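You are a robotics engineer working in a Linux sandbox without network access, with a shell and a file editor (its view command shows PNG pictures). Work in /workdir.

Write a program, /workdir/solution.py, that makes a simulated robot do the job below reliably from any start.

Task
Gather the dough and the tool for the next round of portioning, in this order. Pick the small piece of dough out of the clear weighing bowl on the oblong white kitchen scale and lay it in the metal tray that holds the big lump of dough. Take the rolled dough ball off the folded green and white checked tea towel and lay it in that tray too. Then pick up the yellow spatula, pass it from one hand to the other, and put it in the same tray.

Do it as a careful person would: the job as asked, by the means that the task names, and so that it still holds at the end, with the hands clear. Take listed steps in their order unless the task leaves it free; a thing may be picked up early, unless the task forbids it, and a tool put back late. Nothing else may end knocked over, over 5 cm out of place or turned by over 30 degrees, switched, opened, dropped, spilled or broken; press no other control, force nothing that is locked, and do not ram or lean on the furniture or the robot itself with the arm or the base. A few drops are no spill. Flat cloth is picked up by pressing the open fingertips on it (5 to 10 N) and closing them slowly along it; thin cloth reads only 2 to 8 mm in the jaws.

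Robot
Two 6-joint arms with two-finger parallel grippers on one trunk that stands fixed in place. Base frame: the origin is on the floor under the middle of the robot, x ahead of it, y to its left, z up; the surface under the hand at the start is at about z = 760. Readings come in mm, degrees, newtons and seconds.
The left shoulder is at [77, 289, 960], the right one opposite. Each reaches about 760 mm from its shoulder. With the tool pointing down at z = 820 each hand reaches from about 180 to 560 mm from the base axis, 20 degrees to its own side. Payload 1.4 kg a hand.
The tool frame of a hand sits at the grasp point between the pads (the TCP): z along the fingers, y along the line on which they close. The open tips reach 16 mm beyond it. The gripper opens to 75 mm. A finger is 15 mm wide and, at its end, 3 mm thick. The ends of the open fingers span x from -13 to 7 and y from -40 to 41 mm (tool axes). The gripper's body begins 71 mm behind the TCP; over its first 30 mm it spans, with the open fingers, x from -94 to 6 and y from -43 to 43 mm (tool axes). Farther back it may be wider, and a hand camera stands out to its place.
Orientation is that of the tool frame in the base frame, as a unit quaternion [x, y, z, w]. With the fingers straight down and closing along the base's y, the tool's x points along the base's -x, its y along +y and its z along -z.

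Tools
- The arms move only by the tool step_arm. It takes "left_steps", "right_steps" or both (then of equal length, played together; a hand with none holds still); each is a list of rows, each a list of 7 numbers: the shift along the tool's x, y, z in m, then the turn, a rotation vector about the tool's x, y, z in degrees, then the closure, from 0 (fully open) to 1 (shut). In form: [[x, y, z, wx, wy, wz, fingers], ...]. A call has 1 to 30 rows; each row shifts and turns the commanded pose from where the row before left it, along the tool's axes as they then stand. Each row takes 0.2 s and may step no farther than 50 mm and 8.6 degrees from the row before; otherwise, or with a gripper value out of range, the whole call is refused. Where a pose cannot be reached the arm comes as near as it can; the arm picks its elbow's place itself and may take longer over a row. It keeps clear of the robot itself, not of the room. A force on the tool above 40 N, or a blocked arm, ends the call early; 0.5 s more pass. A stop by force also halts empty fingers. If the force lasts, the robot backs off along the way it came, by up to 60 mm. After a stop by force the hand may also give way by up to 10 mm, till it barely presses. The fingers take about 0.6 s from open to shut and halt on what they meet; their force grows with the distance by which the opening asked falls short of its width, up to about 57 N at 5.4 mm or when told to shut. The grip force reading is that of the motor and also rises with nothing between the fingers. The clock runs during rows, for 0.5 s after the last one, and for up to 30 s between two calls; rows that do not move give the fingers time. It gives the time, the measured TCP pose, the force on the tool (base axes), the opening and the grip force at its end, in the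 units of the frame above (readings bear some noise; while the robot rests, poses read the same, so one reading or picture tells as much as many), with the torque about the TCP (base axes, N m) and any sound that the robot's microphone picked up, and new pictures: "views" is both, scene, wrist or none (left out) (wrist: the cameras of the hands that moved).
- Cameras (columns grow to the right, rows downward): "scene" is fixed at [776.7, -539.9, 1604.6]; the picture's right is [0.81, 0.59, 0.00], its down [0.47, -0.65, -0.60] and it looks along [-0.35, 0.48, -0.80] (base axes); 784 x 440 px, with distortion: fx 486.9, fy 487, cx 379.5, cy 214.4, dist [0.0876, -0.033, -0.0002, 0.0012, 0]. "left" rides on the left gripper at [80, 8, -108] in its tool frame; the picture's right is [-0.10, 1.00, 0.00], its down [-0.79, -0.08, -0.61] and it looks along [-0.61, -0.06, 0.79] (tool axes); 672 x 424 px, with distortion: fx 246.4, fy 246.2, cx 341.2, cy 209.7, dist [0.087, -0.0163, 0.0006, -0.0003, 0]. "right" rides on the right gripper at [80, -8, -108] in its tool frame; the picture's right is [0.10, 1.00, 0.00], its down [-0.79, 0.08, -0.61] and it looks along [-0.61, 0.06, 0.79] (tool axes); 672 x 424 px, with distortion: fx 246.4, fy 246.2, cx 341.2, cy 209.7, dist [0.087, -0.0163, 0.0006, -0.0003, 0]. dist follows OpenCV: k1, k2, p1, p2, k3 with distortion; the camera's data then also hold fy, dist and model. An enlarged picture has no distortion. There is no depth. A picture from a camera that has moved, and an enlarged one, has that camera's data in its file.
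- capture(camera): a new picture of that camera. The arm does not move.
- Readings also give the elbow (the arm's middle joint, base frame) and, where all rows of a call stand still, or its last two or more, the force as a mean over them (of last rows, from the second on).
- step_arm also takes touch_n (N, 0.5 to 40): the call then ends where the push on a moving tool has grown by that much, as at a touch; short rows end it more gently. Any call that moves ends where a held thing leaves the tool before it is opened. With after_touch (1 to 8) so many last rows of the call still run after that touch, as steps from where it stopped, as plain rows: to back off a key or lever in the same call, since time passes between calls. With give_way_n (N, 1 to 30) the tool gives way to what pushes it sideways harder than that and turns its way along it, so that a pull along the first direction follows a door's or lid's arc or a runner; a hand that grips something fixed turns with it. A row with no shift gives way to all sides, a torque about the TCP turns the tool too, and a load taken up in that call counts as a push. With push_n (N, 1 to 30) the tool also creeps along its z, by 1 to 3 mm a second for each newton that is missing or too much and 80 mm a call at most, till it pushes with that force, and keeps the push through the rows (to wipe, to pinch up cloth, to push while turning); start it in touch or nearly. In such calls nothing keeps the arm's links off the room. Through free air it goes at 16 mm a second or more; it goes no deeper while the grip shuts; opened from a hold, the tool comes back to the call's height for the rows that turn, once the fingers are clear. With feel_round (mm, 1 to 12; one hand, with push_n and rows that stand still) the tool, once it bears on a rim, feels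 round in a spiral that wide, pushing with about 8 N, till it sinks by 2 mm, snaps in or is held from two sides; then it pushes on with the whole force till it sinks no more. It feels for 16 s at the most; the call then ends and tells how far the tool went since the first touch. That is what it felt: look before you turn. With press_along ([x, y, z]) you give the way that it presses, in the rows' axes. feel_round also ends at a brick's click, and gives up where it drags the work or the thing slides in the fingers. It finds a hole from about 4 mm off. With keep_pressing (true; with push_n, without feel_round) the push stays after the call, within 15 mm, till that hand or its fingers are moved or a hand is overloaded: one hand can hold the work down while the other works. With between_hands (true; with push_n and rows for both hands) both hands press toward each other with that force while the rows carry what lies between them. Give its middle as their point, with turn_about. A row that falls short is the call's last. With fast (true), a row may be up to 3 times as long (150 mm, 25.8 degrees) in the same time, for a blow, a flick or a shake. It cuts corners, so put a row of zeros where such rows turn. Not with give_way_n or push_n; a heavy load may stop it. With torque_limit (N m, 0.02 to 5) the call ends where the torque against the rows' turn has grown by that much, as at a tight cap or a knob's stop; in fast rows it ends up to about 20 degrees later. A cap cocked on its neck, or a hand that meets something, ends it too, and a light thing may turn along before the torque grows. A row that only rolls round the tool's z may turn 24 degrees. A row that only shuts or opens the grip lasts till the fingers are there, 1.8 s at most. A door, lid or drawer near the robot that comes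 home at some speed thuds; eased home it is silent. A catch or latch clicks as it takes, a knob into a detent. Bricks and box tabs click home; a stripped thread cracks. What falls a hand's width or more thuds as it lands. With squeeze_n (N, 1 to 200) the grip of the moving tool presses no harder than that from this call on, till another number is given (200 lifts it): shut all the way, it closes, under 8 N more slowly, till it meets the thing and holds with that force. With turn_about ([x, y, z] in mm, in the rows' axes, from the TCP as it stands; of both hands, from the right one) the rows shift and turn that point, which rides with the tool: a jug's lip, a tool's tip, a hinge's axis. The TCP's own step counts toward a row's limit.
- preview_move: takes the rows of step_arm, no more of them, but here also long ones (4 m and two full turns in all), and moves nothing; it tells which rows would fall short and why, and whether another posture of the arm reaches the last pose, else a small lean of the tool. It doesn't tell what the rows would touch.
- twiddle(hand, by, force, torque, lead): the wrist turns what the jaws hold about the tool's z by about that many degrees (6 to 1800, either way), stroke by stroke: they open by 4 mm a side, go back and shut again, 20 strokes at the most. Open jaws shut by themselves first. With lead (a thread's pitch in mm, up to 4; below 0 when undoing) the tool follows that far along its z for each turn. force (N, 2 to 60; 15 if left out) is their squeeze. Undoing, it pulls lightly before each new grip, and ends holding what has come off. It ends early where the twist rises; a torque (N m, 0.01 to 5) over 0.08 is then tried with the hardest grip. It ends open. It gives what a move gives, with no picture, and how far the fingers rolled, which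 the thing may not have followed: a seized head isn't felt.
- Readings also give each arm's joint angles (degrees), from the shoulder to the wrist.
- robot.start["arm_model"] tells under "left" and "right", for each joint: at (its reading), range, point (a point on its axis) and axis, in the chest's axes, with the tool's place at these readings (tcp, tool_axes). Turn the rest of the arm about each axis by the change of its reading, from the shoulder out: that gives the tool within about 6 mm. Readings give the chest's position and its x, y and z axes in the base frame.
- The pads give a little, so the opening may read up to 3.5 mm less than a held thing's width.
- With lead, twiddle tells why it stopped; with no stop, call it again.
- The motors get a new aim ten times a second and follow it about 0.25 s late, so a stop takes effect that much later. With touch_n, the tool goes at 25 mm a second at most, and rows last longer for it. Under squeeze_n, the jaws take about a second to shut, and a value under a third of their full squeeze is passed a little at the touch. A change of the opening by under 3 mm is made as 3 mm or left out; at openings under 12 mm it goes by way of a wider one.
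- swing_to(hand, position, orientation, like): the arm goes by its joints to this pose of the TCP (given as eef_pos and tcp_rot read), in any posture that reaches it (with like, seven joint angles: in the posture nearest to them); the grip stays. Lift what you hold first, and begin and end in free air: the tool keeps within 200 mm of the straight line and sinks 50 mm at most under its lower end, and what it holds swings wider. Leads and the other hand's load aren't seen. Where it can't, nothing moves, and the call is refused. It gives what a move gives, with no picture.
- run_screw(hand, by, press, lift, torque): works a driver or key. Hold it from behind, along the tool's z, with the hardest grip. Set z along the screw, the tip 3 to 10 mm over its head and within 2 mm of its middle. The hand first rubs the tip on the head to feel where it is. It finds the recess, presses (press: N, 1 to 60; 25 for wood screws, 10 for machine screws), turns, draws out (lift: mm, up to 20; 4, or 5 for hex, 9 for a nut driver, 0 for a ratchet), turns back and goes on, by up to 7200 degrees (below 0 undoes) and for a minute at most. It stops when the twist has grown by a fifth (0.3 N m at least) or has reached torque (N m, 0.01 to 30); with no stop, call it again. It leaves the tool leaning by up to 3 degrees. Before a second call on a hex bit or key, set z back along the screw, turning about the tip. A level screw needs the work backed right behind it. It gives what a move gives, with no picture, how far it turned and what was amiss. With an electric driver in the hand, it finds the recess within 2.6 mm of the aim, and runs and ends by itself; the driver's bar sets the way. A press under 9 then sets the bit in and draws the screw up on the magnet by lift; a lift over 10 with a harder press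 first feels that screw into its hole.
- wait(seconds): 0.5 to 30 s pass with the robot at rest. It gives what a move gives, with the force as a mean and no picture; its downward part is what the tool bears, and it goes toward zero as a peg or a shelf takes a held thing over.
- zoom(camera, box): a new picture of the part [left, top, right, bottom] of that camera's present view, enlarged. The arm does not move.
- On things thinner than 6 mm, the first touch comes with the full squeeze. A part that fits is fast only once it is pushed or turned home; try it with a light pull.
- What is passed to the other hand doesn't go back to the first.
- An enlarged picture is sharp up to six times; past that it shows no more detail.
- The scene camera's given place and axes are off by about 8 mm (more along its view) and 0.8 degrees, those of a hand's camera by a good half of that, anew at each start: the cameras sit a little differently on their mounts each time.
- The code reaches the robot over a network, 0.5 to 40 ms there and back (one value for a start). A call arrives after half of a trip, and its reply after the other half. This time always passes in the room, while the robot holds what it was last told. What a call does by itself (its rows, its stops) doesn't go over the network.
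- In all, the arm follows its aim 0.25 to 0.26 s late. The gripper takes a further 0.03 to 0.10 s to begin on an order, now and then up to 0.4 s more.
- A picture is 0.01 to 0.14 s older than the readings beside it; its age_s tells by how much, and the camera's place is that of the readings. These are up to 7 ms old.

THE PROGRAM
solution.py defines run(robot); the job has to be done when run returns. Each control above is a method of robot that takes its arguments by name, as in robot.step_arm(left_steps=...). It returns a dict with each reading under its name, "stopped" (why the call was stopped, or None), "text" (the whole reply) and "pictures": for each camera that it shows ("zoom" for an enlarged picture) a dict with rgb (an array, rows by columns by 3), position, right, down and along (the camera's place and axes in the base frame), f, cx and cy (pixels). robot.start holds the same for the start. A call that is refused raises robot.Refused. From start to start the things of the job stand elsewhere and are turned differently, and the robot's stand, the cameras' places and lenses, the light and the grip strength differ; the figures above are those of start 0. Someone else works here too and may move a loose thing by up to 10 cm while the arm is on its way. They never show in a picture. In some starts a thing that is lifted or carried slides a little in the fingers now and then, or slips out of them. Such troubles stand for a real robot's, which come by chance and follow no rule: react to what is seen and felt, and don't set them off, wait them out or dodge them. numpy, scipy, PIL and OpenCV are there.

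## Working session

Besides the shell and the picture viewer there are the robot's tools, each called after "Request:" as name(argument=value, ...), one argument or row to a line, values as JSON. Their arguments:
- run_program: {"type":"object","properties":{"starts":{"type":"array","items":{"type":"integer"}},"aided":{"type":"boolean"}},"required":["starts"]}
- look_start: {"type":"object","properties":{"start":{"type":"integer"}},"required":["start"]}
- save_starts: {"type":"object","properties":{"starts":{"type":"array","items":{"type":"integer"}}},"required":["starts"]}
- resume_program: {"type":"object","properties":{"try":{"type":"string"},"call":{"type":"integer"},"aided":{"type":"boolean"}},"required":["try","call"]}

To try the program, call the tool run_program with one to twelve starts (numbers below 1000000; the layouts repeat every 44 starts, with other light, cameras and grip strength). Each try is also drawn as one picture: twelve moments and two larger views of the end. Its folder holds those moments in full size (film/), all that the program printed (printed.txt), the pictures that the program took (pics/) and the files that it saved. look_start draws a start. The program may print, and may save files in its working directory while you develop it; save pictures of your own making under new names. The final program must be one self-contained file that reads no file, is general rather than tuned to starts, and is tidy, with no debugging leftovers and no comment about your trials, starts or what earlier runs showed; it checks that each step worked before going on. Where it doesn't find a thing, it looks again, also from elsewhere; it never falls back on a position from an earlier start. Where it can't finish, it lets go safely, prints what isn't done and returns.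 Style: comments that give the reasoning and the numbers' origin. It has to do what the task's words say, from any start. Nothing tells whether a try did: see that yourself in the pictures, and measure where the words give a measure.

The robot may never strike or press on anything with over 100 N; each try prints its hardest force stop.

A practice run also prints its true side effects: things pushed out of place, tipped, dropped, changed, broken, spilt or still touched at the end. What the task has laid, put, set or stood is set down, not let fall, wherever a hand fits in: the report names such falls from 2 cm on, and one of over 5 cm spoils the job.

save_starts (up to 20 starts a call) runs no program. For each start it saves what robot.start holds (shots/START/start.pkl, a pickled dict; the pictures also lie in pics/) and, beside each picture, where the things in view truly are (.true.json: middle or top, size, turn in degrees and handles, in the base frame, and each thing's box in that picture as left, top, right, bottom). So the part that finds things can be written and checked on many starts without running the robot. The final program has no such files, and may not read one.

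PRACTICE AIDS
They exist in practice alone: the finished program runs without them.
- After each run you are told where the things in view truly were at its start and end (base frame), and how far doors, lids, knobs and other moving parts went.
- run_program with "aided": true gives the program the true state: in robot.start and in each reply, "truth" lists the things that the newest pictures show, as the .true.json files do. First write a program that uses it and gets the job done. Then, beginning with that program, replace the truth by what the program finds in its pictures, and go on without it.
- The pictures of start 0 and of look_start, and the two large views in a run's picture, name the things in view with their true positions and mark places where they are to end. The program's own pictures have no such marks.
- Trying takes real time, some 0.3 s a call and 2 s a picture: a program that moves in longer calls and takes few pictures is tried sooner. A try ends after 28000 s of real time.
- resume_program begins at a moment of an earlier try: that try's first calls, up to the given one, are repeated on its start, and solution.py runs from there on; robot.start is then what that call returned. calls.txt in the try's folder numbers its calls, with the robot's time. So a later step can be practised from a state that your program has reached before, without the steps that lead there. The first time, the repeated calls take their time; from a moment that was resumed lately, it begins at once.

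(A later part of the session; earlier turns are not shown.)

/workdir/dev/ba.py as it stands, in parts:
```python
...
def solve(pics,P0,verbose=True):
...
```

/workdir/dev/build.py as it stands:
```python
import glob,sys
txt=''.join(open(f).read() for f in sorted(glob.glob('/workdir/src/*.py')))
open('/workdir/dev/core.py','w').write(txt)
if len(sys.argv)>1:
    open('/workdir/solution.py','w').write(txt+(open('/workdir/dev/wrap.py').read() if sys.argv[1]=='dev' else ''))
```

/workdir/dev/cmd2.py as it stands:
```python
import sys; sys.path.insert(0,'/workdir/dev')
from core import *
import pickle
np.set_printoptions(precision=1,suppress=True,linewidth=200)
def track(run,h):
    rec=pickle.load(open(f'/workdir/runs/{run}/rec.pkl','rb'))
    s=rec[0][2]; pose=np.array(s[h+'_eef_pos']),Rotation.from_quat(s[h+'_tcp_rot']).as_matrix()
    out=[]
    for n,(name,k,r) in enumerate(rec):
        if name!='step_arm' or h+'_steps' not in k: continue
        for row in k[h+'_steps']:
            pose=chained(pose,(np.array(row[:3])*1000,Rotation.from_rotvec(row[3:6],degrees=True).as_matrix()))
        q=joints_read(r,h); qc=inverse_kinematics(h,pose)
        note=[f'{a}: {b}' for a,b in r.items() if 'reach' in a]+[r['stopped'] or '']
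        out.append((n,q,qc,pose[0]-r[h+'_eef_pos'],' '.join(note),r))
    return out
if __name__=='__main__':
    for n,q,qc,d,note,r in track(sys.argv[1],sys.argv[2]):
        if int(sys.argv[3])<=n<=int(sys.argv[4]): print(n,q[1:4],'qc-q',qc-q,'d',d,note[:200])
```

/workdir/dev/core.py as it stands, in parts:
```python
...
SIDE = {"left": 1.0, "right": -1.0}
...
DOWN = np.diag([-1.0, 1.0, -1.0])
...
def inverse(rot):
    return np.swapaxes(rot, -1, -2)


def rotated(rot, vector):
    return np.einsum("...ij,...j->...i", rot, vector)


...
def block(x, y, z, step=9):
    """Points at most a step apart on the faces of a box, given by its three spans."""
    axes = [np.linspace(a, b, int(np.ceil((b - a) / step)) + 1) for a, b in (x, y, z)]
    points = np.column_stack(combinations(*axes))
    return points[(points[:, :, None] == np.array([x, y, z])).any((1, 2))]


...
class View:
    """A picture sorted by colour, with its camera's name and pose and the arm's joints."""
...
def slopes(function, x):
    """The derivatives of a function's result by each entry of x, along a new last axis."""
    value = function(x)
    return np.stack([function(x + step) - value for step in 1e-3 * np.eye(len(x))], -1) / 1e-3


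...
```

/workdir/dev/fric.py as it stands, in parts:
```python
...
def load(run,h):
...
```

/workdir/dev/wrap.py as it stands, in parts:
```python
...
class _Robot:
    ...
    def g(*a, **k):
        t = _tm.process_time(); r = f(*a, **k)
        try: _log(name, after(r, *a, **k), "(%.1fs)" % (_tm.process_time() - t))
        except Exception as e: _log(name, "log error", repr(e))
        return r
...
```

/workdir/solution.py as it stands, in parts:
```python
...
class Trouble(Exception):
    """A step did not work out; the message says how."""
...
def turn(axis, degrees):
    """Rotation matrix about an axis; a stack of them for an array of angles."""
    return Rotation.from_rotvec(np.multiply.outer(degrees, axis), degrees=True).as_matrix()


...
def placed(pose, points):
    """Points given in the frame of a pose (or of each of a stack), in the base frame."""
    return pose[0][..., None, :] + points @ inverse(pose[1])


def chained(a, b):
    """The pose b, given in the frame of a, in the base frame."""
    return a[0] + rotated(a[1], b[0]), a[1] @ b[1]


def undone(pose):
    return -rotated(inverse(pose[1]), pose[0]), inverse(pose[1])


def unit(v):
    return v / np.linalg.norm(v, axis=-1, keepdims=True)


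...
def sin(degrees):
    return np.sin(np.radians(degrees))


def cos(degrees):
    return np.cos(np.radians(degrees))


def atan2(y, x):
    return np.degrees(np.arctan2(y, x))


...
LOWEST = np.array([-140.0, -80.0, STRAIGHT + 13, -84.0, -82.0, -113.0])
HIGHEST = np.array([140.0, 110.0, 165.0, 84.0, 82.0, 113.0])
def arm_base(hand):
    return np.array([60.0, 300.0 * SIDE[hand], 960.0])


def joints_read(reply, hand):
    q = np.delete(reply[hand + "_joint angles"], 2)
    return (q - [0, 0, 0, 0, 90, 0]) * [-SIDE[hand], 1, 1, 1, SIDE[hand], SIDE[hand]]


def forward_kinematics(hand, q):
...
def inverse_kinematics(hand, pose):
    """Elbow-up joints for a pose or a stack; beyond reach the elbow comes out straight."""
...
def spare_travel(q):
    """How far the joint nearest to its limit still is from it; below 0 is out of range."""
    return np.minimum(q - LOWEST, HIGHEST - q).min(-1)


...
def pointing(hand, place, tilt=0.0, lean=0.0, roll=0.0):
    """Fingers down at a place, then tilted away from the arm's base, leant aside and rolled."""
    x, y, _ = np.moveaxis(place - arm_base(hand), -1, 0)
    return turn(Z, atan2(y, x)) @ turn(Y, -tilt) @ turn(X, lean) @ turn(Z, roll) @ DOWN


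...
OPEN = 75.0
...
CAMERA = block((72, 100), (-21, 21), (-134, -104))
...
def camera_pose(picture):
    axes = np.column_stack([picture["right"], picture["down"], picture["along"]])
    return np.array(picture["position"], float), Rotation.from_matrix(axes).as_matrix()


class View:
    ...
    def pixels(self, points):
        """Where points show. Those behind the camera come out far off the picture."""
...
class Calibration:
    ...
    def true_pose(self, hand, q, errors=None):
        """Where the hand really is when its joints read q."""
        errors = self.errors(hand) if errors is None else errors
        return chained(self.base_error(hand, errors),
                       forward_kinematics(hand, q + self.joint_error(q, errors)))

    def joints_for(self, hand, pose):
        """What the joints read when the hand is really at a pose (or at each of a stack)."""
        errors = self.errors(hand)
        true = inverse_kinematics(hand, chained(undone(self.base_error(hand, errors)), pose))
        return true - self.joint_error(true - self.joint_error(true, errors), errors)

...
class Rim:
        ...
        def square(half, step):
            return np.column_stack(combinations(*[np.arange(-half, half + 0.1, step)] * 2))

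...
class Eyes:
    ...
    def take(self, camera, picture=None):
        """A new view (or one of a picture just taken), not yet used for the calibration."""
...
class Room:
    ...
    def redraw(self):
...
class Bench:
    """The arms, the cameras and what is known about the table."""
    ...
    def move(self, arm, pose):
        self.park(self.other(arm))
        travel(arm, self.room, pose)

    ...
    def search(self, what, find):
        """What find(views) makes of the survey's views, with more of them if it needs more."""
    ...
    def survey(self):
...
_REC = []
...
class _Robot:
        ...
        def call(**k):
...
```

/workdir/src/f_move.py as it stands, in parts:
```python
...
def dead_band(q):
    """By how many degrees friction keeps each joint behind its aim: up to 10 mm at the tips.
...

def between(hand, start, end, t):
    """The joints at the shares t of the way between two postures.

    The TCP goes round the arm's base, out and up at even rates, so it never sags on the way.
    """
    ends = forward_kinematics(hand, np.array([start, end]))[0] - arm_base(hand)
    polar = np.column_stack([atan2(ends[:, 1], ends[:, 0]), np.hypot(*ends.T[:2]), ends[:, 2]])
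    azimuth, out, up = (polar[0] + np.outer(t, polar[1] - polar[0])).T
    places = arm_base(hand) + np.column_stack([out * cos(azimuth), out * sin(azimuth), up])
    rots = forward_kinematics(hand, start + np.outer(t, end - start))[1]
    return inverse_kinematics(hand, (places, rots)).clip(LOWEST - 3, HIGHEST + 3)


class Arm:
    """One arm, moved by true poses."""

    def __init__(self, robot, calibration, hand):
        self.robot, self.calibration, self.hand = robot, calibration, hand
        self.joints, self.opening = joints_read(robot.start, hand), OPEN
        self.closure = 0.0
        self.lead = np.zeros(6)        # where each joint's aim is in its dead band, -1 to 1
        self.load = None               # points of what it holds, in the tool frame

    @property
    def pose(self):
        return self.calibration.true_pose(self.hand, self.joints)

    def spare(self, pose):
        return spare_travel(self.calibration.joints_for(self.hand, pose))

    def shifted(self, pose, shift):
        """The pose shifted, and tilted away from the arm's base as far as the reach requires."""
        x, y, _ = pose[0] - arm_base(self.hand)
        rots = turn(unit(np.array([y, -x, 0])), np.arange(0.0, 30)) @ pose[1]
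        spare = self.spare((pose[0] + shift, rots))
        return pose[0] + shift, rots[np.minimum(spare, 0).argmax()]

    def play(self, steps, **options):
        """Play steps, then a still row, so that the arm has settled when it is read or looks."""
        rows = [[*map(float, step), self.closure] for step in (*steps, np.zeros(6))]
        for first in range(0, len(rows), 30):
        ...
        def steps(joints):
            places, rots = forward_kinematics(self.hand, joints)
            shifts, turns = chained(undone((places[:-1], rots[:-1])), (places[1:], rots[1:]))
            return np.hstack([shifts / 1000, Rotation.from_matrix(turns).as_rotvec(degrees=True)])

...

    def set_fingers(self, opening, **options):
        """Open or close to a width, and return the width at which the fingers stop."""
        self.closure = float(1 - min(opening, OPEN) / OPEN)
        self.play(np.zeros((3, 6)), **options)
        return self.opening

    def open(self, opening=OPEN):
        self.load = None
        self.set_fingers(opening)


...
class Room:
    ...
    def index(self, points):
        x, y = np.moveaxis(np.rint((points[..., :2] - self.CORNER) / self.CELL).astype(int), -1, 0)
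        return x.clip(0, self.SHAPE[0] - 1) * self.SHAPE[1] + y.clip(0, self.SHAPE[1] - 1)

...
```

View /tmp/m.png

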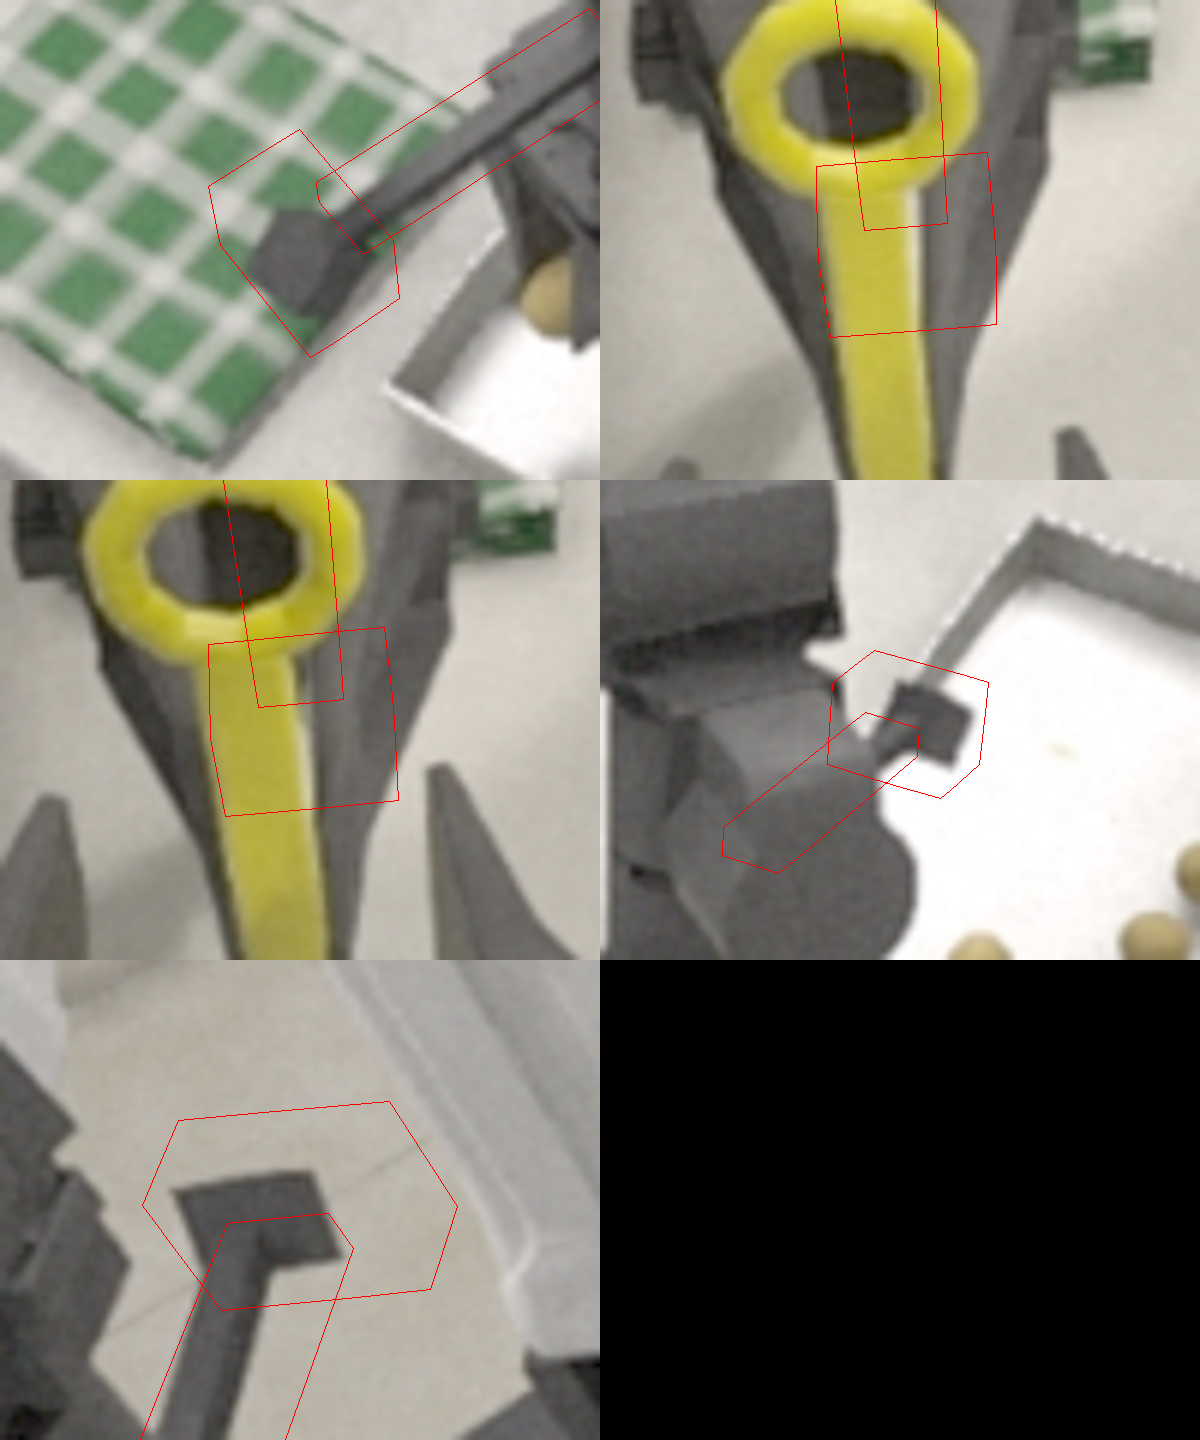

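```bash
cd /workdir; python - <<'E'
p='src/f_move.py'; s=open(p).read()
a=s.index('def between(hand'); b=s.index('    def set_fingers(')
s=s[:a]+'''def between(hand, start, end, t):
    """The joints at the shares t of the way between two postures.

    The TCP goes round the arm's base, out and up at even rates, so it never sags on the way.
    """
    ends = forward_kinematics(hand, np.array([start, end]))[0] - arm_base(hand)
    polar = np.column_stack([atan2(ends[:, 1], ends[:, 0]), np.hypot(*ends.T[:2]), ends[:, 2]])
    azimuth, out, up = (polar[0] + np.outer(t, polar[1] - polar[0])).T
    places = arm_base(hand) + np.column_stack([out * cos(azimuth), out * sin(azimuth), up])
    rots = forward_kinematics(hand, start + np.outer(t, end - start))[1]
    return inverse_kinematics(hand, (places, rots)).clip(np.minimum(LOWEST - 3, start),
                                                         np.maximum(HIGHEST + 3, start))


def steps_along(hand, path):
    """The shifts (m) and turns of step_arm's rows that lead the tool along a path of joints."""
    places, rots = forward_kinematics(hand, path)
    shifts, turns = chained(undone((places[:-1], rots[:-1])), (places[1:], rots[1:]))
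    return np.hstack([shifts / 1000, Rotation.from_matrix(turns).as_rotvec(degrees=True)])


def rows_needed(steps, shift, angle):
    """How many rows of at most a shift and an angle each step takes."""
    return (np.linalg.norm(steps.reshape(-1, 2, 3), axis=2) / [shift / 1000, angle]).max(1)


class Arm:
    """One arm, moved by true poses."""

    def __init__(self, robot, calibration, hand):
        self.robot, self.calibration, self.hand = robot, calibration, hand
        self.joints, self.opening = joints_read(robot.start, hand), OPEN
        self.aim, self.closure = self.joints, 0.0      # what was last commanded
        self.load = None               # points of what it holds, in the tool frame

    @property
    def pose(self):
        return self.calibration.true_pose(self.hand, self.joints)

    def spare(self, pose):
        return spare_travel(self.calibration.joints_for(self.hand, pose))

    def shifted(self, pose, shift):
        """The pose shifted, and tilted away from the arm's base as far as the reach requires."""
        x, y, _ = pose[0] - arm_base(self.hand)
        rots = turn(unit(np.array([y, -x, 0])), np.arange(0.0, 30)) @ pose[1]
        spare = self.spare((pose[0] + shift, rots))
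        return pose[0] + shift, rots[np.minimum(spare, 0).argmax()]

    def play(self, aims, **options):
        """Command joints one after another, and rest a row, so that the arm has settled.

        Returns False if a row fell short, which ends the call.
        """
        path = [self.aim]
        for aim in (*aims, aims[-1]):  # a row may take 50 mm and 8.6 degrees
            parts = int(rows_needed(steps_along(self.hand, np.array([path[-1], aim])), 45, 8)[0])
            path += list(np.linspace(path[-1], aim, parts + 2)[1:])
        rows = [[*map(float, step), self.closure] for step in steps_along(self.hand, np.array(path))]
        for first in range(0, len(rows), 30):
            reply = self.robot.step_arm(**{self.hand + "_steps": rows[first:first + 30]}, **options)
            self.aim = self.joints = joints_read(reply, self.hand)
            self.opening = reply[self.hand + "_gripper_width"]
            if reply["stopped"]:
                raise Trouble(f"the {self.hand} arm was stopped: {reply['stopped']}")
            if any("out of reach" in key for key in reply):
                return False
        self.aim = aims[-1]
        return True

    def aims_to(self, end, pace):
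        """Aims that bring the joints to end with the least jerk, since the soft arm rings.

        A joint that turns round only moves once its aim has crossed the dead band, so the aim
        jumps across. It never lies beyond the band, so what the tips meet is pressed lightly.
        """
        way = steps_along(self.hand, between(self.hand, self.joints, end, np.linspace(0, 1, 20)))
        t = np.linspace(0, 1, int(1.9 * rows_needed(way, pace, 2 + pace / 6).sum()) + 4)
        path = between(self.hand, self.joints, end, t ** 3 * (10 - 15 * t + 6 * t * t))
        leads = [(self.aim - self.joints) / dead_band(self.joints)]
        for change, band in zip(np.diff(path, axis=0), dead_band(path[1:])):
            leads.append((leads[-1].clip(-1, 1) + 20 * change / band).clip(-1, 1))
        return (path + leads * dead_band(path))[1:]

    def go(self, pose, pace=40.0):
        """Ease to a pose at up to pace mm a row."""
        end = self.calibration.joints_for(self.hand, pose)
        if not any(self.play(self.aims_to(end, pace)) for _ in range(3)) and self.miss(pose) > 10:
            raise Trouble(f"the {self.hand} arm can't reach {pose[0].round()}")

    def miss(self, pose):
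        return np.linalg.norm(self.pose[0] - pose[0])

    def settle(self, pose, within=2.0):
        """Creep to a pose. Friction lets the arm stop some mm off, so try up to three times."""
        for _ in range(3):
            self.go(pose, pace=8)
            if self.miss(pose) < within:
                break
        if self.miss(pose) > 10:
            raise Trouble(f"the {self.hand} hand is held up {self.miss(pose):.0f} mm short")

'''+s[b:]
s=s.replace("self.play(np.zeros((3, 6)), **options)","self.play([self.aim] * 3, **options)")
open(p,'w').write(s)
E
cat > dev/exp1.py <<'E'

def _run(robot):
    bench = Bench(robot); bench.survey(); arm = bench.arms["right"]
    shots = []
    for place, tilt, roll in (([420., -380, 1080], 20, 0), ([420., -380, 1080], 20, 80), ([420., -380, 1080], 20, -80), ([450., -330, 1100], 70, 100), ([450., -330, 1100], 70, -40)):
        place = np.array(place); bench.move(arm, (place, pointing("right", place, tilt, 0, roll)))
        v = bench.eyes.take("scene"); c = v.pixels(placed(arm.pose, CAMERA).mean(0)).astype(int)
        try:
            z = robot.zoom(camera="scene", box=[int(c[0]) - 65, int(c[1]) - 40, int(c[0]) + 65, int(c[1]) + 40])["pictures"]["zoom"]
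            shots.append((z, arm.pose, v.pose, camera_pose(robot.start["pictures"]["scene"])))
        except robot.Refused as e: print(e)
    _pk.dump(shots, open("shots.pkl", "wb"))
    rng = np.random.default_rng(0)
    for place, tilt, roll in (([750., -250, 905], 55, -20), ([690., -330, 905], 42, 30), ([600., -330, 905], 20, 30)):
        place = np.array(place); pose = place, pointing("right", place, tilt, 0, roll); errs = []
        for k in range(5):
            off = rng.normal(0, 3, 3); arm.go(arm.shifted(pose, 60 * Z), pace=20); e = [arm.pose[0] - place - 60 * Z]
            for h in (28, 10, 0):
                off = off + rng.normal(0, 1.5, 3); p = arm.shifted(pose, h * Z + off); arm.go(p, pace=8); e.append(arm.pose[0] - p[0])
            errs.append(e)
        print(place, "elbow", arm.joints[2].round(), "mean", np.mean(errs, 0).round(1).tolist(), "rms", np.sqrt(np.mean(np.square(errs), 0)).round(1).tolist())
E
python dev/build.py dev; cat dev/exp1.py >> solution.py
```

```text
(no output)
```

Request:
run_program(
  starts=[0],
  aided=true,
)

```text
start 0: the program ran to its end; ended at 230 s after 97 calls; force stops 0; side effects: none; picture: runs/014_start0/film.png
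truly, at the start (base frame, mm): dough piece middle [643.0, -336.0, 812.0]; work tray top [608.0, -81.0, 763.0], turned -86.0 degrees; dough ball middle [380.0, -230.0, 786.0]; spatula middle [259.0, 87.0, 763.0], turned -172.0 degrees; work tray middle [608.0, -81.0, 774.0], turned -86.0 degrees; folded tea towel middle [355.0, -205.0, 768.0], turned -90.0 degrees; dough ball middle [514.0, 148.0, 773.0]; dough ball middle [561.0, 145.0, 774.0]; dough ball middle [574.0, 97.0, 774.0]; dough ball middle [561.0, 195.0, 772.0]; dough ball middle [561.0, 239.0, 774.0]; tray of dough balls middle [566.0, 226.0, 774.0], turned -87.0 degrees; dough ball middle [604.0, 148.0, 772.0]; scale zero button middle [532.0, -328.0, 787.0], slid to -0.0 (shut 0.0, open 2.0); dough ball middle [620.0, 101.0, 773.0]; dough ball middle [607.0, 197.0, 773.0]
truly, at the end (base frame, mm): dough piece middle [643.0, -336.0, 812.0]; work tray top [608.0, -81.0, 763.0], turned -86.0 degrees; dough ball middle [380.0, -230.0, 786.0]; spatula middle [259.0, 87.0, 763.0], turned -172.0 degrees; work tray middle [608.0, -81.0, 774.0], turned -86.0 degrees; weighing bowl middle [622.0, -378.0, 833.0], turned -144.0 degrees; scale power button middle [604.0, -277.0, 787.0], slid to -0.0 (shut 0.0, open 2.0); kitchen scale middle [604.0, -354.0, 780.0], turned -144.0 degrees; scale zero button middle [532.0, -328.0, 787.0], slid to -0.0 (shut 0.0, open 2.0); round scale tare button middle [724.0, -406.0, 782.0], slid to -0.0 (shut 0.0, open 2.0); round scale power button middle [742.0, -387.0, 782.0], slid to -0.0 (shut 0.0, open 2.0); dough piece middle [675.0, -142.0, 770.0]; dough piece middle [637.0, -125.0, 771.0]; round scale middle [781.0, -443.0, 774.0], turned -134.0 degrees; flour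 bowl middle [797.0, -458.0, 816.0], turned -85.0 degrees; dough piece middle [680.0, -116.0, 771.0]
truly, parts that move: scale zero button slides from 0 (shut) to 2 (open) mm: -0 at the start, -0 to -0 on the way, -0 at the end; scale power button slides from 0 (shut) to 2 (open) mm: -0 at the start, -0 to -0 on the way, -0 at the end; round scale tare button slides from 0 (shut) to 2 (open) mm: -0 at the start, -0 to -0 on the way, -0 at the end; round scale power button slides from 0 (shut) to 2 (open) mm: -0 at the start, -0 to -0 on the way, -0 at the end
[ 750. -250.  905.] elbow 31.0 mean [[1.5, -0.5, 7.8], [-0.0, -1.0, -8.2], [0.3, -0.6, -6.9], [1.0, -0.3, 3.1]] rms [[1.7, 1.2, 9.8], [0.9, 1.4, 8.9], [1.1, 1.1, 8.5], [2.2, 0.7, 6.2]]
[ 690. -330.  905.] elbow 38.0 mean [[0.9, 0.4, 3.6], [0.5, 0.2, -6.6], [1.2, 0.1, 0.3], [0.4, -0.5, 3.9]] rms [[1.2, 0.8, 7.8], [0.6, 0.6, 7.7], [2.0, 0.6, 8.7], [0.9, 1.1, 6.5]]
[ 600. -330.  905.] elbow 28.0 mean [[1.0, -0.4, 1.5], [-2.3, -0.2, -10.6], [-1.8, -0.8, -8.5], [-2.9, 0.5, -8.1]] rms [[2.6, 0.6, 7.3], [4.3, 1.0, 11.8], [3.7, 1.0, 11.3], [4.2, 0.9, 11.4]]
```

```bash
cd /workdir; cat > /tmp/c.py <<'E'
import sys; sys.path.insert(0,'/workdir/dev')
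from cmd2 import *
np.set_printoptions(precision=2,suppress=True,linewidth=200)
T=track(sys.argv[1],'right')
for a,b in zip(T,T[1:]):
    if int(sys.argv[2])<=b[0]<=int(sys.argv[3]): print(b[0],'q',b[1][1:4].round(1),'dq',(b[1]-a[1])[1:4],'dqc',(b[2]-a[2])[1:4],'qc-q',(b[2]-b[1])[1:4],'band',dead_band(b[1])[1:4],'d',b[3].round(1),'F',b[5]['right_force'],b[4][:60])
E
python /tmp/c.py 014_start0 36 48;  python /tmp/c.py 014_start0 58 68; python /tmp/c.py 014_start0 78 88
```

```text
36 q [62.4 32.2 24.7] dq [ 81.3 -89.5  16.3] dqc [ 82.27 -89.03  16.26] qc-q [ 0.38  1.15 -0.39] band [0.93 0.48 0.32] d [ -1.4   2.4 -12.3] F [1.7, -0.5, 2.4] 
37 q [65.7 26.8 27.5] dq [ 3.3 -5.4  2.8] dqc [ 3.   -5.52  2.64] qc-q [ 0.08  1.03 -0.55] band [0.94 0.48 0.32] d [-0.8  1.7 -7.3] F [-4.4, 0.4, 0.3] 
38 q [67.6 29.3 25.3] dq [ 1.9  2.5 -2.2] dqc [ 2.16  1.98 -1.82] qc-q [ 0.34  0.51 -0.17] band [0.94 0.48 0.31] d [-1.   0.2 -7.8] F [2.0, 0.4, 1.7] 
39 q [72.3 23.1 28.4] dq [ 4.7 -6.2  3.1] dqc [ 2.56 -2.39  0.51] qc-q [-1.8   4.32 -2.75] band [0.95 0.48 0.31] d [-0.8  1.9 -2.9] F [4.6, 0.2, 1.3] 
40 q [70.1 26.9 25.9] dq [-2.2  3.8 -2.5] dqc [-1.58  1.87 -0.85] qc-q [-1.18  2.39 -1.11] band [0.95 0.48 0.31] d [-1.6 -0.9 -0.5] F [10.7, 0.2, 0.1] 
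41 q [65.6 24.5 28.3] dq [-4.5 -2.4  2.4] dqc [-5.01 -1.46  2.16] qc-q [-1.69  3.33 -1.35] band [0.93 0.48 0.32] d [-2.7  2.8 -0.5] F [-3.1, -0.7, -1.3] 
42 q [68.3 28.2 29.8] dq [2.7 3.7 1.5] dqc [4.25 0.92 2.67] qc-q [-0.14  0.56 -0.18] band [0.94 0.48 0.31] d [-0.9 -1.1 -2.5] F [-3.0, -0.4, -0.2] 
43 q [69.7 29.  28.2] dq [ 1.4  0.8 -1.6] dqc [ 1.63  0.24 -1.49] qc-q [ 0.09  0.   -0.07] band [0.95 0.48 0.31] d [-0.   2.5 -0.9] F [-3.6, -0.9, 0.3] 
44 q [71.9 25.  28.5] dq [ 2.2 -4.   0.3] dqc [ 0.98 -0.74 -1.2 ] qc-q [-1.13  3.26 -1.56] band [0.95 0.48 0.31] d [-2.5  1.8 -6.3] F [-3.5, -0.9, 0.7] 
45 q [67.1 23.1 29.6] dq [-4.8 -1.9  1.1] dqc [-6.86 -0.43  0.01] qc-q [-3.19  4.73 -2.65] band [0.94 0.48 0.32] d [-1.7  1.6  9.8] F [3.6, -0.1, 0.5] 
46 q [68.2 28.5 25.4] dq [ 1.1  5.4 -4.2] dqc [ 4.32  2.41 -2.53] qc-q [ 0.03  1.74 -0.98] band [0.95 0.48 0.32] d [ -1.3   0.2 -10.5] F [-2.4, -0.1, 1.0] 
47 q [70.7 27.  26.5] dq [ 2.5 -1.5  1.1] dqc [ 2.36 -2.9   2.23] qc-q [-0.11  0.34  0.15] band [0.95 0.48 0.31] d [-1.   0.  -1.8] F [-5.2, -0.4, -0.6] 
48 q [70.1 28.3 25.4] dq [-0.6  1.3 -1.1] dqc [-1.77  2.85 -2.65] qc-q [-1.28  1.89 -1.41] band [0.95 0.48 0.31] d [0.3 1.5 5. ] F [-5.3, -0.4, -1.2] 
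58 q [61.8 30.1 46.4] dq [ 1.9  0.9 -0.4] dqc [ 4.62 -0.85  0.46] qc-q [ 0.39  0.73 -0.32] band [0.9  0.47 0.28] d [-1.1 -2.3 -8.1] F [-2.8, 0.1, 0.2] 
59 q [66.7 24.  48.6] dq [ 4.9 -6.1  2.2] dqc [ 2.33 -2.07 -0.19] qc-q [-2.18  4.76 -2.71] band [0.92 0.47 0.28] d [-1.6  0.  -1.7] F [-3.1, -0.6, -0.6] 
60 q [60.5 37.4 41.2] dq [-6.2 13.4 -7.4] dqc [-4.59  8.36 -4.65] qc-q [-0.57 -0.28  0.04] band [0.9  0.47 0.28] d [ 1.4 -0.3  7.7] F [-10.8, -0.4, -2.9] 
61 q [60.2 28.  47.3] dq [-0.3 -9.4  6.1] dqc [-2.31 -6.38  4.39] qc-q [-2.57  2.74 -1.67] band [0.9  0.47 0.29] d [-0.8 -0.1 14.1] F [2.3, -0.9, -1.8] 
62 q [61.9 31.  44.9] dq [ 1.7  3.  -2.4] dqc [ 4.23  0.81 -0.94] qc-q [-0.04  0.55 -0.22] band [0.9  0.47 0.29] d [-0.6 -1.7 -2.8] F [0.8, 1.8, 1.0] 
63 q [68.1 21.1 50.6] dq [ 6.2 -9.9  5.7] dqc [ 3.47 -4.69  2.87] qc-q [-2.77  5.76 -3.04] band [0.92 0.47 0.28] d [-1.6  0.6 -0.4] F [5.0, -1.4, 1.3] 
64 q [61.7 32.8 43.6] dq [-6.4 11.7 -7. ] dqc [-3.72  7.3  -5.04] qc-q [-0.08  1.36 -1.09] band [0.9  0.47 0.28] d [ 0.1  0.4 -6.2] F [-6.4, 0.4, -1.8] 
65 q [60.  27.4 47.4] dq [-1.7 -5.4  3.8] dqc [-4.05 -3.42  3.11] qc-q [-2.43  3.34 -1.77] band [0.89 0.47 0.29] d [-1.7  0.1  8.2] F [1.7, 0.3, -0.9] 
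66 q [62.  29.6 46.5] dq [ 2.   2.2 -0.9] dqc [4.64 0.17 0.36] qc-q [ 0.21  1.31 -0.51] band [0.9  0.47 0.28] d [-1.7 -0.1 -9.1] F [5.5, -0.6, 2.2] 
67 q [61.4 30.9 45.4] dq [-0.6  1.3 -1.1] dqc [-1.5   3.14 -2.45] qc-q [-0.68  3.15 -1.86] band [0.9  0.47 0.29] d [-1.6  2.4 -8.9] F [-3.9, -0.7, -0.5] 
68 q [60.5 36.3 41.8] dq [-0.9  5.4 -3.6] dqc [-1.09  4.03 -2.94] qc-q [-0.88  1.78 -1.2 ] band [0.9  0.47 0.28] d [-0.4  1.8  0. ] F [4.4, -0.2, 0.7] 
78 q [59.8 28.6 70.8] dq [ 0.5  7.3 -4.5] dqc [ 2.53  3.08 -2.15] qc-q [-0.38  1.05 -0.45] band [0.86 0.47 0.23] d [-1.   0.7 -1.9] F [-5.7, -0.6, -2.0] 
79 q [62.1 27.9 71. ] dq [ 2.3 -0.7  0.2] dqc [ 1.44  1.2  -0.62] qc-q [-1.24  2.95 -1.27] band [0.87 0.47 0.23] d [-2.7  1.1 -2.5] F [6.8, -0.6, 0.8] 
80 q [61.5 29.7 70.5] dq [-0.6  1.8 -0.5] dqc [-1.17  0.96 -0.51] qc-q [-1.82  2.11 -1.28] band [0.87 0.47 0.22] d [-0.1 -1.   6.6] F [-8.8, 0.2, -1.9] 
81 q [59.5 19.1 76.5] dq [ -2.  -10.6   6. ] dqc [-4.48 -5.24  3.28] qc-q [-4.3   7.47 -4.  ] band [0.85 0.47 0.24] d [-1.8 -1.9  4.3] F [3.1, -0.4, -0.7] 
82 q [59.8 27.3 70.7] dq [ 0.3  8.2 -5.8] dqc [ 3.3   4.47 -3.63] qc-q [-1.3   3.74 -1.83] band [0.86 0.47 0.23] d [-2.8  3.1 -5.6] F [1.4, -0.9, 0.8] 
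83 q [59.1 30.1 69.8] dq [-0.7  2.8 -0.9] dqc [-1.01  2.24 -0.94] qc-q [-1.61  3.18 -1.87] band [0.86 0.47 0.23] d [-1.4  3.1 -0.5] F [3.4, 0.4, 1.4] 
84 q [62.5 28.6 70.4] dq [ 3.4 -1.5  0.6] dqc [ 3.7  -1.82  0.85] qc-q [-1.31  2.86 -1.61] band [0.87 0.47 0.22] d [-1.3  2.8 -1.4] F [1.1, -0.8, 1.3] 
85 q [58.9 20.4 75.6] dq [-3.6 -8.2  5.2] dqc [-5.99 -4.89  3.71] qc-q [-3.7   6.17 -3.1 ] band [0.85 0.47 0.24] d [-2.5 -2.3  4.9] F [5.7, 0.6, 1.0] 
86 q [60.4 27.7 71.2] dq [ 1.5  7.3 -4.4] dqc [ 4.07  4.11 -3.04] qc-q [-1.13  2.98 -1.74] band [0.86 0.47 0.23] d [-1.1 -1.5 -3.5] F [-0.4, 0.6, 0.0] 
87 q [63.4 27.  71.2] dq [ 3.  -0.7  0. ] dqc [ 2.7  -1.14  0.47] qc-q [-1.43  2.54 -1.28] band [0.87 0.47 0.22] d [-1.1 -1.2  0.9] F [-1.5, 0.3, -1.3] 
88 q [62.  29.3 70.1] dq [-1.4  2.3 -1.1] dqc [-0.98  1.15 -0.91] qc-q [-1.    1.39 -1.09] band [0.87 0.47 0.22] d [ 1.1 -0.9  2.6] F [-12.4, -0.4, -2.4] 
```

```bash
cd /workdir; cat > /tmp/d.py <<'E'
import sys; sys.path.insert(0,'/workdir/dev')
from core import *
import pickle
np.set_printoptions(precision=2,suppress=True,linewidth=200)
for run in ('014_start0','013_start13','013_start2','011_start0','011_start3','012_start0'):
  rec=pickle.load(open(f'/workdir/runs/{run}/rec.pkl','rb')); s=rec[0][2]
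  for h in SIDE:
    p0=np.array(s[h+'_eef_pos']),Rotation.from_quat(s[h+'_tcp_rot']).as_matrix()
    rel=(np.zeros(3),np.eye(3)); rels=[]; reads=[]
    for n,(name,k,r) in enumerate(rec):
        if name!='step_arm' or h+'_steps' not in k: continue
        for row in k[h+'_steps']: rel=chained(rel,(np.array(row[:3])*1000,Rotation.from_rotvec(row[3:6],degrees=True).as_matrix()))
        if r['stopped']: break
        rels.append(rel); reads.append(joints_read(r,h))
    if len(rels)<15: continue
    rels=np.array([a for a,b in rels]),np.array([b for a,b in rels]); Q=np.array(reads); P=forward_kinematics(h,Q)
    def err(x):
        c=chained((p0[0]+x[:3],Rotation.from_rotvec(x[3:],degrees=True).as_matrix()@p0[1]),rels)
        return np.hstack([c[0]-P[0],Rotation.from_matrix(c[1]@inverse(P[1])).as_rotvec(degrees=True)])
    W=[]
    for q in Q:
        f=lambda qq: np.r_[forward_kinematics(h,qq)[0],Rotation.from_matrix(forward_kinematics(h,qq)[1]@forward_kinematics(h,q)[1].T).as_rotvec(degrees=True)]
        J=slopes(f,q)*dead_band(q); C=J@J.T+np.diag([.4,.4,.4,.07,.07,.07])**2; W.append(np.linalg.inv(np.linalg.cholesky(C)))
    W=np.array(W); g=lambda x: rotated(W,err(x)).ravel()
    x=least_squares(g,np.zeros(6),loss='soft_l1').x
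    print(run,h,len(Q),'offset',x,'to DOWN',Rotation.from_matrix(DOWN@p0[1].T).as_rotvec(degrees=True),'rms %.2f -> %.2f'%(g(0*x).std(),g(x).std()),'fk-read',forward_kinematics(h,joints_read(s,h))[0]-p0[0],Rotation.from_matrix(forward_kinematics(h,joints_read(s,h))[1]@p0[1].T).as_rotvec(degrees=True))
E
python /tmp/d.py
```

```text
014_start0 right 74 offset [ 1.52  0.23  1.56 -0.    0.   -0.11] to DOWN [-0.34 -0.23 -0.23] rms 2.31 -> 1.87 fk-read [-0.13 -0.06 -0.25] [-0.13 -0.    0.07]
013_start13 left 24 offset [ 0.4  -0.59  1.08 -0.24  0.04  0.  ] to DOWN [0.   0.46 0.23] rms 1.39 -> 1.31 fk-read [0.13 0.18 0.23] [-0.06 -0.04  0.03]
013_start13 right 76 offset [-0.04 -0.66 -1.48  0.08  0.21  0.02] to DOWN [-0.34  0.11  0.  ] rms 1.06 -> 0.97 fk-read [ 0.01 -0.26 -0.02] [0.07 0.07 0.  ]
013_start2 left 25 offset [ 0.34 -0.52  0.32  0.03  0.05  0.19] to DOWN [-0.11  0.34  0.23] rms 1.37 -> 1.32 fk-read [ 0.45 -0.06  0.42] [-0.1  -0.02  0.13]
013_start2 right 62 offset [ 0.74  0.09 -0.51 -0.07  0.17 -0.01] to DOWN [0.23 0.23 0.  ] rms 1.13 -> 1.06 fk-read [ 0.05  0.23 -0.11] [-0.01  0.02 -0.  ]
011_start0 left 66 offset [ 0.07  0.   -0.79  0.09  0.18  0.04] to DOWN [-0.34  0.34  0.34] rms 1.14 -> 1.12 fk-read [ 0.06 -0.21  0.06] [-0.12 -0.04  0.04]
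011_start0 right 66 offset [-0.14 -0.51 -1.24 -0.26  0.23  0.04] to DOWN [-0.34 -0.23 -0.23] rms 1.14 -> 1.10 fk-read [-0.13 -0.06 -0.25] [-0.13 -0.    0.07]
011_start3 left 66 offset [ 0.01 -0.06 -0.68  0.11  0.1   0.1 ] to DOWN [0.11 0.34 0.34] rms 1.08 -> 1.06 fk-read [-0.1  -0.07 -0.17] [ 0.06 -0.01  0.04]
011_start3 right 66 offset [ 0.3   0.49 -0.74 -0.12  0.23 -0.08] to DOWN [0.23 0.23 0.  ] rms 1.18 -> 1.09 fk-read [0.12 0.62 0.26] [-0.02 -0.04 -0.  ]
012_start0 left 25 offset [ 0.61 -0.04 -1.22  0.03  0.05  0.05] to DOWN [-0.34  0.34  0.34] rms 1.11 -> 1.05 fk-read [ 0.06 -0.21  0.06] [-0.12 -0.04  0.04]
012_start0 right 61 offset [-0.    0.31 -0.03 -0.09  0.09 -0.01] to DOWN [-0.34 -0.23 -0.23] rms 1.79 -> 1.75 fk-read [-0.13 -0.06 -0.25] [-0.13 -0.    0.07]
```

```bash
cd /workdir; python - <<'E'
p='src/f_move.py'; s=open(p).read()
s=s.replace('''        self.aim = aims[-1]
        return True
''','''        self.aim = self.trued(aims[-1])
        return True

    def trued(self, aim):
        """The aim, corrected by where the joints have come to rest.

        Rows are relative, so the aim is only known to 1 mm and 0.1 degrees. At full stretch that
        is several degrees of the elbow, much more than the dead band leaves open.
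        """
        steps = slopes(lambda q: steps_along(self.hand, np.array([aim, q]))[0], aim)
        doubt = np.linalg.inv(steps) * ([0.001] * 3 + [0.1] * 3)
        cov, band = doubt @ doubt.T, dead_band(aim)
        surprise = self.joints + self.lead * band - aim
        return aim + cov @ np.linalg.solve(cov + np.diag((0.7 * band) ** 2), surprise)
''')
s=s.replace('''        self.aim, self.closure = self.joints, 0.0      # what was last commanded
''','''        self.aim, self.closure = self.joints, 0.0      # what was last commanded
        self.lead = np.zeros(6)        # where each joint's aim is meant to be in its dead band
''')
s=s.replace('''        return (path + leads * dead_band(path))[1:]
''','''        self.lead = leads[-1]
        return (path + leads * dead_band(path))[1:]
''')
s=s.replace('''    def play(self, aims''','''    def above(self, pose, height):
        """A pose to come down from. Far out it lies a little inward, so that on the way down all
        joints keep turning one way, whatever small corrections are made."""
        stretch = np.interp(self.calibration.joints_for(self.hand, pose)[2], [50, 80], [0.3, 0])
        return self.shifted(pose, height * (Z - stretch * unit((pose[0] - arm_base(self.hand))
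                                                               * [1, 1, 0])))

    def play(self, aims''')
open(p,'w').write(s)
E
cat > dev/exp1.py <<'E'

def _run(robot):
    bench = Bench(robot); bench.survey(); arm = bench.arms["right"]
    rng = np.random.default_rng(0)
    for place, tilt, roll in (([750., -250, 905], 55, -20), ([690., -330, 905], 42, 30), ([605., -330, 905], 20, 30), ([605., -330, 905], 33, 30), ([400., -230, 850], 0, 0)):
        place = np.array(place); pose = place, pointing("right", place, tilt, 0, roll); errs = []
        bench.move(arm, arm.above(pose, 70))
        for k in range(5):
            off = rng.normal(0, 3, 3); p = arm.above(pose, 70); arm.go(p, pace=20); e = [arm.pose[0] - p[0]]
            for h in (28, 0):
                off = off + rng.normal(0, 1.5, 3); p = arm.above((place + off, pose[1]), h); arm.go(p, pace=8); e.append(arm.pose[0] - p[0])
            errs.append(e)
        print(place, "elbow", arm.joints[2].round(), "mean", np.mean(errs, 0).round(1).tolist(), "sd", np.std(errs, 0).round(1).tolist())
E
python dev/build.py dev; cat dev/exp1.py >> solution.py
cat > /tmp/e.py <<'E'
import sys; sys.path.insert(0,'/workdir/dev')
from core import *
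import pickle
from PIL import Image
S=pickle.load(open('/workdir/runs/014_start0/shots.pkl','rb')); ims=[]
look=unit(np.array([-0.61,0.06,0.79])); right=unit(np.array([0.10,1.0,0])); down=np.cross(look,right)
a=[float(x) for x in sys.argv[1:]] or [13,13,-20,-4,4.5]
cam=np.array([80,-8,-108.])+block((-a[0],a[0]),(-a[1],a[1]),(a[2],a[3]))@np.array([right,down,look])
stalk=block((-15,85),(-8-a[4],-8+a[4]),(-118-a[4],-118+a[4]))
for z,pose,true,nominal in S:
    v=View('scene',None,z,np.ones(3)); v.pose=chained(chained(true,undone(nominal)),v.pose)
    im=(255*(z['rgb']/255)**0.6).astype(np.uint8)
    for part in (cam,stalk):
        cv2.polylines(im,[cv2.convexHull(v.pixels(placed(pose,part)).astype('i'))],True,(255,0,0),1)
    ims.append(cv2.resize(im,(600,370)))
ims+= [0*ims[0]]*(len(ims)%2)
Image.fromarray(np.vstack([np.hstack(ims[i:i+2]) for i in range(0,len(ims),2)])).save('/tmp/m.png')
E
python /tmp/e.py
```

```text
(no output)
```

Request:
run_program(
  starts=[0],
  aided=true,
)

```text
start 0: the program ran to its end; ended at 275 s after 97 calls; force stops 0; side effects: none; picture: runs/015_start0/film.png
truly, at the start (base frame, mm): dough piece middle [643.0, -336.0, 812.0]; work tray top [608.0, -81.0, 763.0], turned -86.0 degrees; dough ball middle [380.0, -230.0, 786.0]; spatula middle [259.0, 87.0, 763.0], turned -172.0 degrees; work tray middle [608.0, -81.0, 774.0], turned -86.0 degrees; folded tea towel middle [355.0, -205.0, 768.0], turned -90.0 degrees; dough ball middle [514.0, 148.0, 773.0]; dough ball middle [561.0, 145.0, 774.0]; dough ball middle [574.0, 97.0, 774.0]; dough ball middle [561.0, 195.0, 772.0]; dough ball middle [561.0, 239.0, 774.0]; tray of dough balls middle [566.0, 226.0, 774.0], turned -87.0 degrees; dough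 ball middle [604.0, 148.0, 772.0]; scale zero button middle [532.0, -328.0, 787.0], slid to -0.0 (shut 0.0, open 2.0); dough ball middle [620.0, 101.0, 773.0]; dough ball middle [607.0, 197.0, 773.0]
truly, at the end (base frame, mm): dough piece middle [643.0, -336.0, 812.0]; work tray top [608.0, -81.0, 763.0], turned -86.0 degrees; dough ball middle [380.0, -230.0, 786.0]; spatula middle [259.0, 87.0, 763.0], turned -172.0 degrees; work tray middle [608.0, -81.0, 774.0], turned -86.0 degrees; folded tea towel middle [355.0, -205.0, 768.0], turned -90.0 degrees; scale zero button middle [532.0, -328.0, 787.0], slid to -0.0 (shut 0.0, open 2.0); scale power button middle [604.0, -277.0, 787.0], slid to -0.0 (shut 0.0, open 2.0); kitchen scale middle [604.0, -354.0, 780.0], turned -144.0 degrees; dough piece middle [617.0, -97.0, 773.0]; dough piece middle [637.0, -125.0, 771.0]; weighing bowl middle [622.0, -378.0, 833.0], turned -144.0 degrees; dough piece middle [647.0, -100.0, 772.0]; dough piece middle [675.0, -142.0, 770.0]; dough piece middle [601.0, -21.0, 770.0]; dough piece middle [680.0, -116.0, 771.0]
truly, parts that move: scale zero button slides from 0 (shut) to 2 (open) mm: -0 at the start, -0 to -0 on the way, -0 at the end; scale power button slides from 0 (shut) to 2 (open) mm: -0 at the start, -0 to -0 on the way, -0 at the end
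[ 750. -250.  905.] elbow 27.0 mean [[-0.0, -0.5, 1.0], [0.7, 0.0, 1.7], [-1.1, 0.5, -2.5]] sd [[1.0, 1.3, 2.2], [1.2, 0.8, 1.5], [1.4, 1.1, 3.4]]
[ 690. -330.  905.] elbow 35.0 mean [[0.5, 0.2, 1.8], [-0.9, 0.6, -2.7], [0.5, 0.1, -0.5]] sd [[0.6, 1.2, 1.9], [1.9, 0.9, 4.3], [2.4, 0.5, 3.9]]
[ 605. -330.  905.] elbow 34.0 mean [[0.3, 0.6, 4.2], [0.8, -1.0, 1.2], [-0.6, 0.0, -0.6]] sd [[0.9, 0.7, 7.1], [1.4, 0.9, 3.0], [1.6, 0.6, 1.5]]
[ 605. -330.  905.] elbow 65.0 mean [[0.9, -0.2, 0.5], [-1.0, -0.6, -0.6], [-0.8, 0.2, -1.1]] sd [[0.9, 1.2, 2.0], [0.3, 1.0, 1.4], [0.8, 0.4, 2.3]]
[ 400. -230.  850.] elbow 92.0 mean [[1.2, -0.3, -0.5], [-0.2, 0.5, 1.2], [-0.5, 0.4, 0.2]] sd [[0.8, 0.9, 0.6], [0.5, 1.1, 0.6], [0.6, 0.3, 0.4]]
```

View /tmp/m.png

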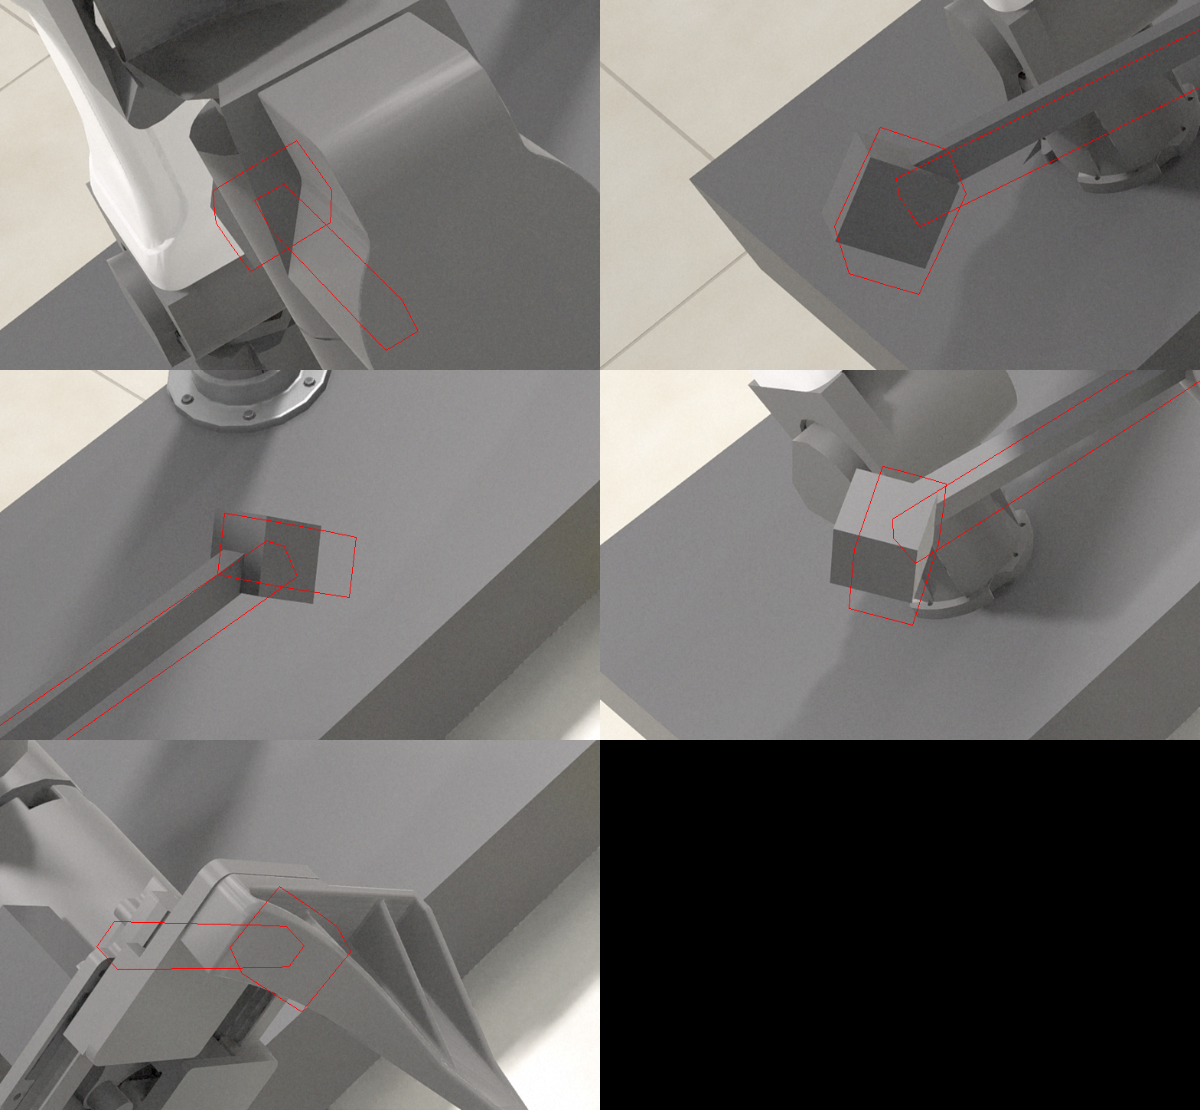

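```bash
cd /workdir; cat > dev/exp2.py <<'E'

def _run(robot):
    bench = Bench(robot); bench.survey(); arm = bench.arms["right"]
    bench.room.bowl, place = bench.search("the bowl with the piece of dough", bench.find_bowl); bench.room.redraw()
    shots = []
    for place, head in (([490., -330, 895], -15), ([520., -250, 900], -52), ([470., -450, 895], 30)):
        place = np.array(place); bench.move(arm, (place, turn(Z, head) @ turn(Y, -72) @ DOWN))
        v = bench.eyes.look("right"); c = v.pixels(np.r_[bench.room.bowl[:2], 825]).astype(int)
        z = robot.zoom(camera="right", box=[int(c[0]) - 150, max(int(c[1]) - 95, 0), int(c[0]) + 150, int(c[1]) + 95])["pictures"]["zoom"]
        shots.append((z, bench.room.bowl, v.pose, camera_pose(_REC[-2][2]["pictures"]["right"])))
    _pk.dump(shots, open("shots.pkl", "wb"))
E
python dev/build.py dev; cat dev/exp2.py >> solution.py
```

```text
(no output)
```

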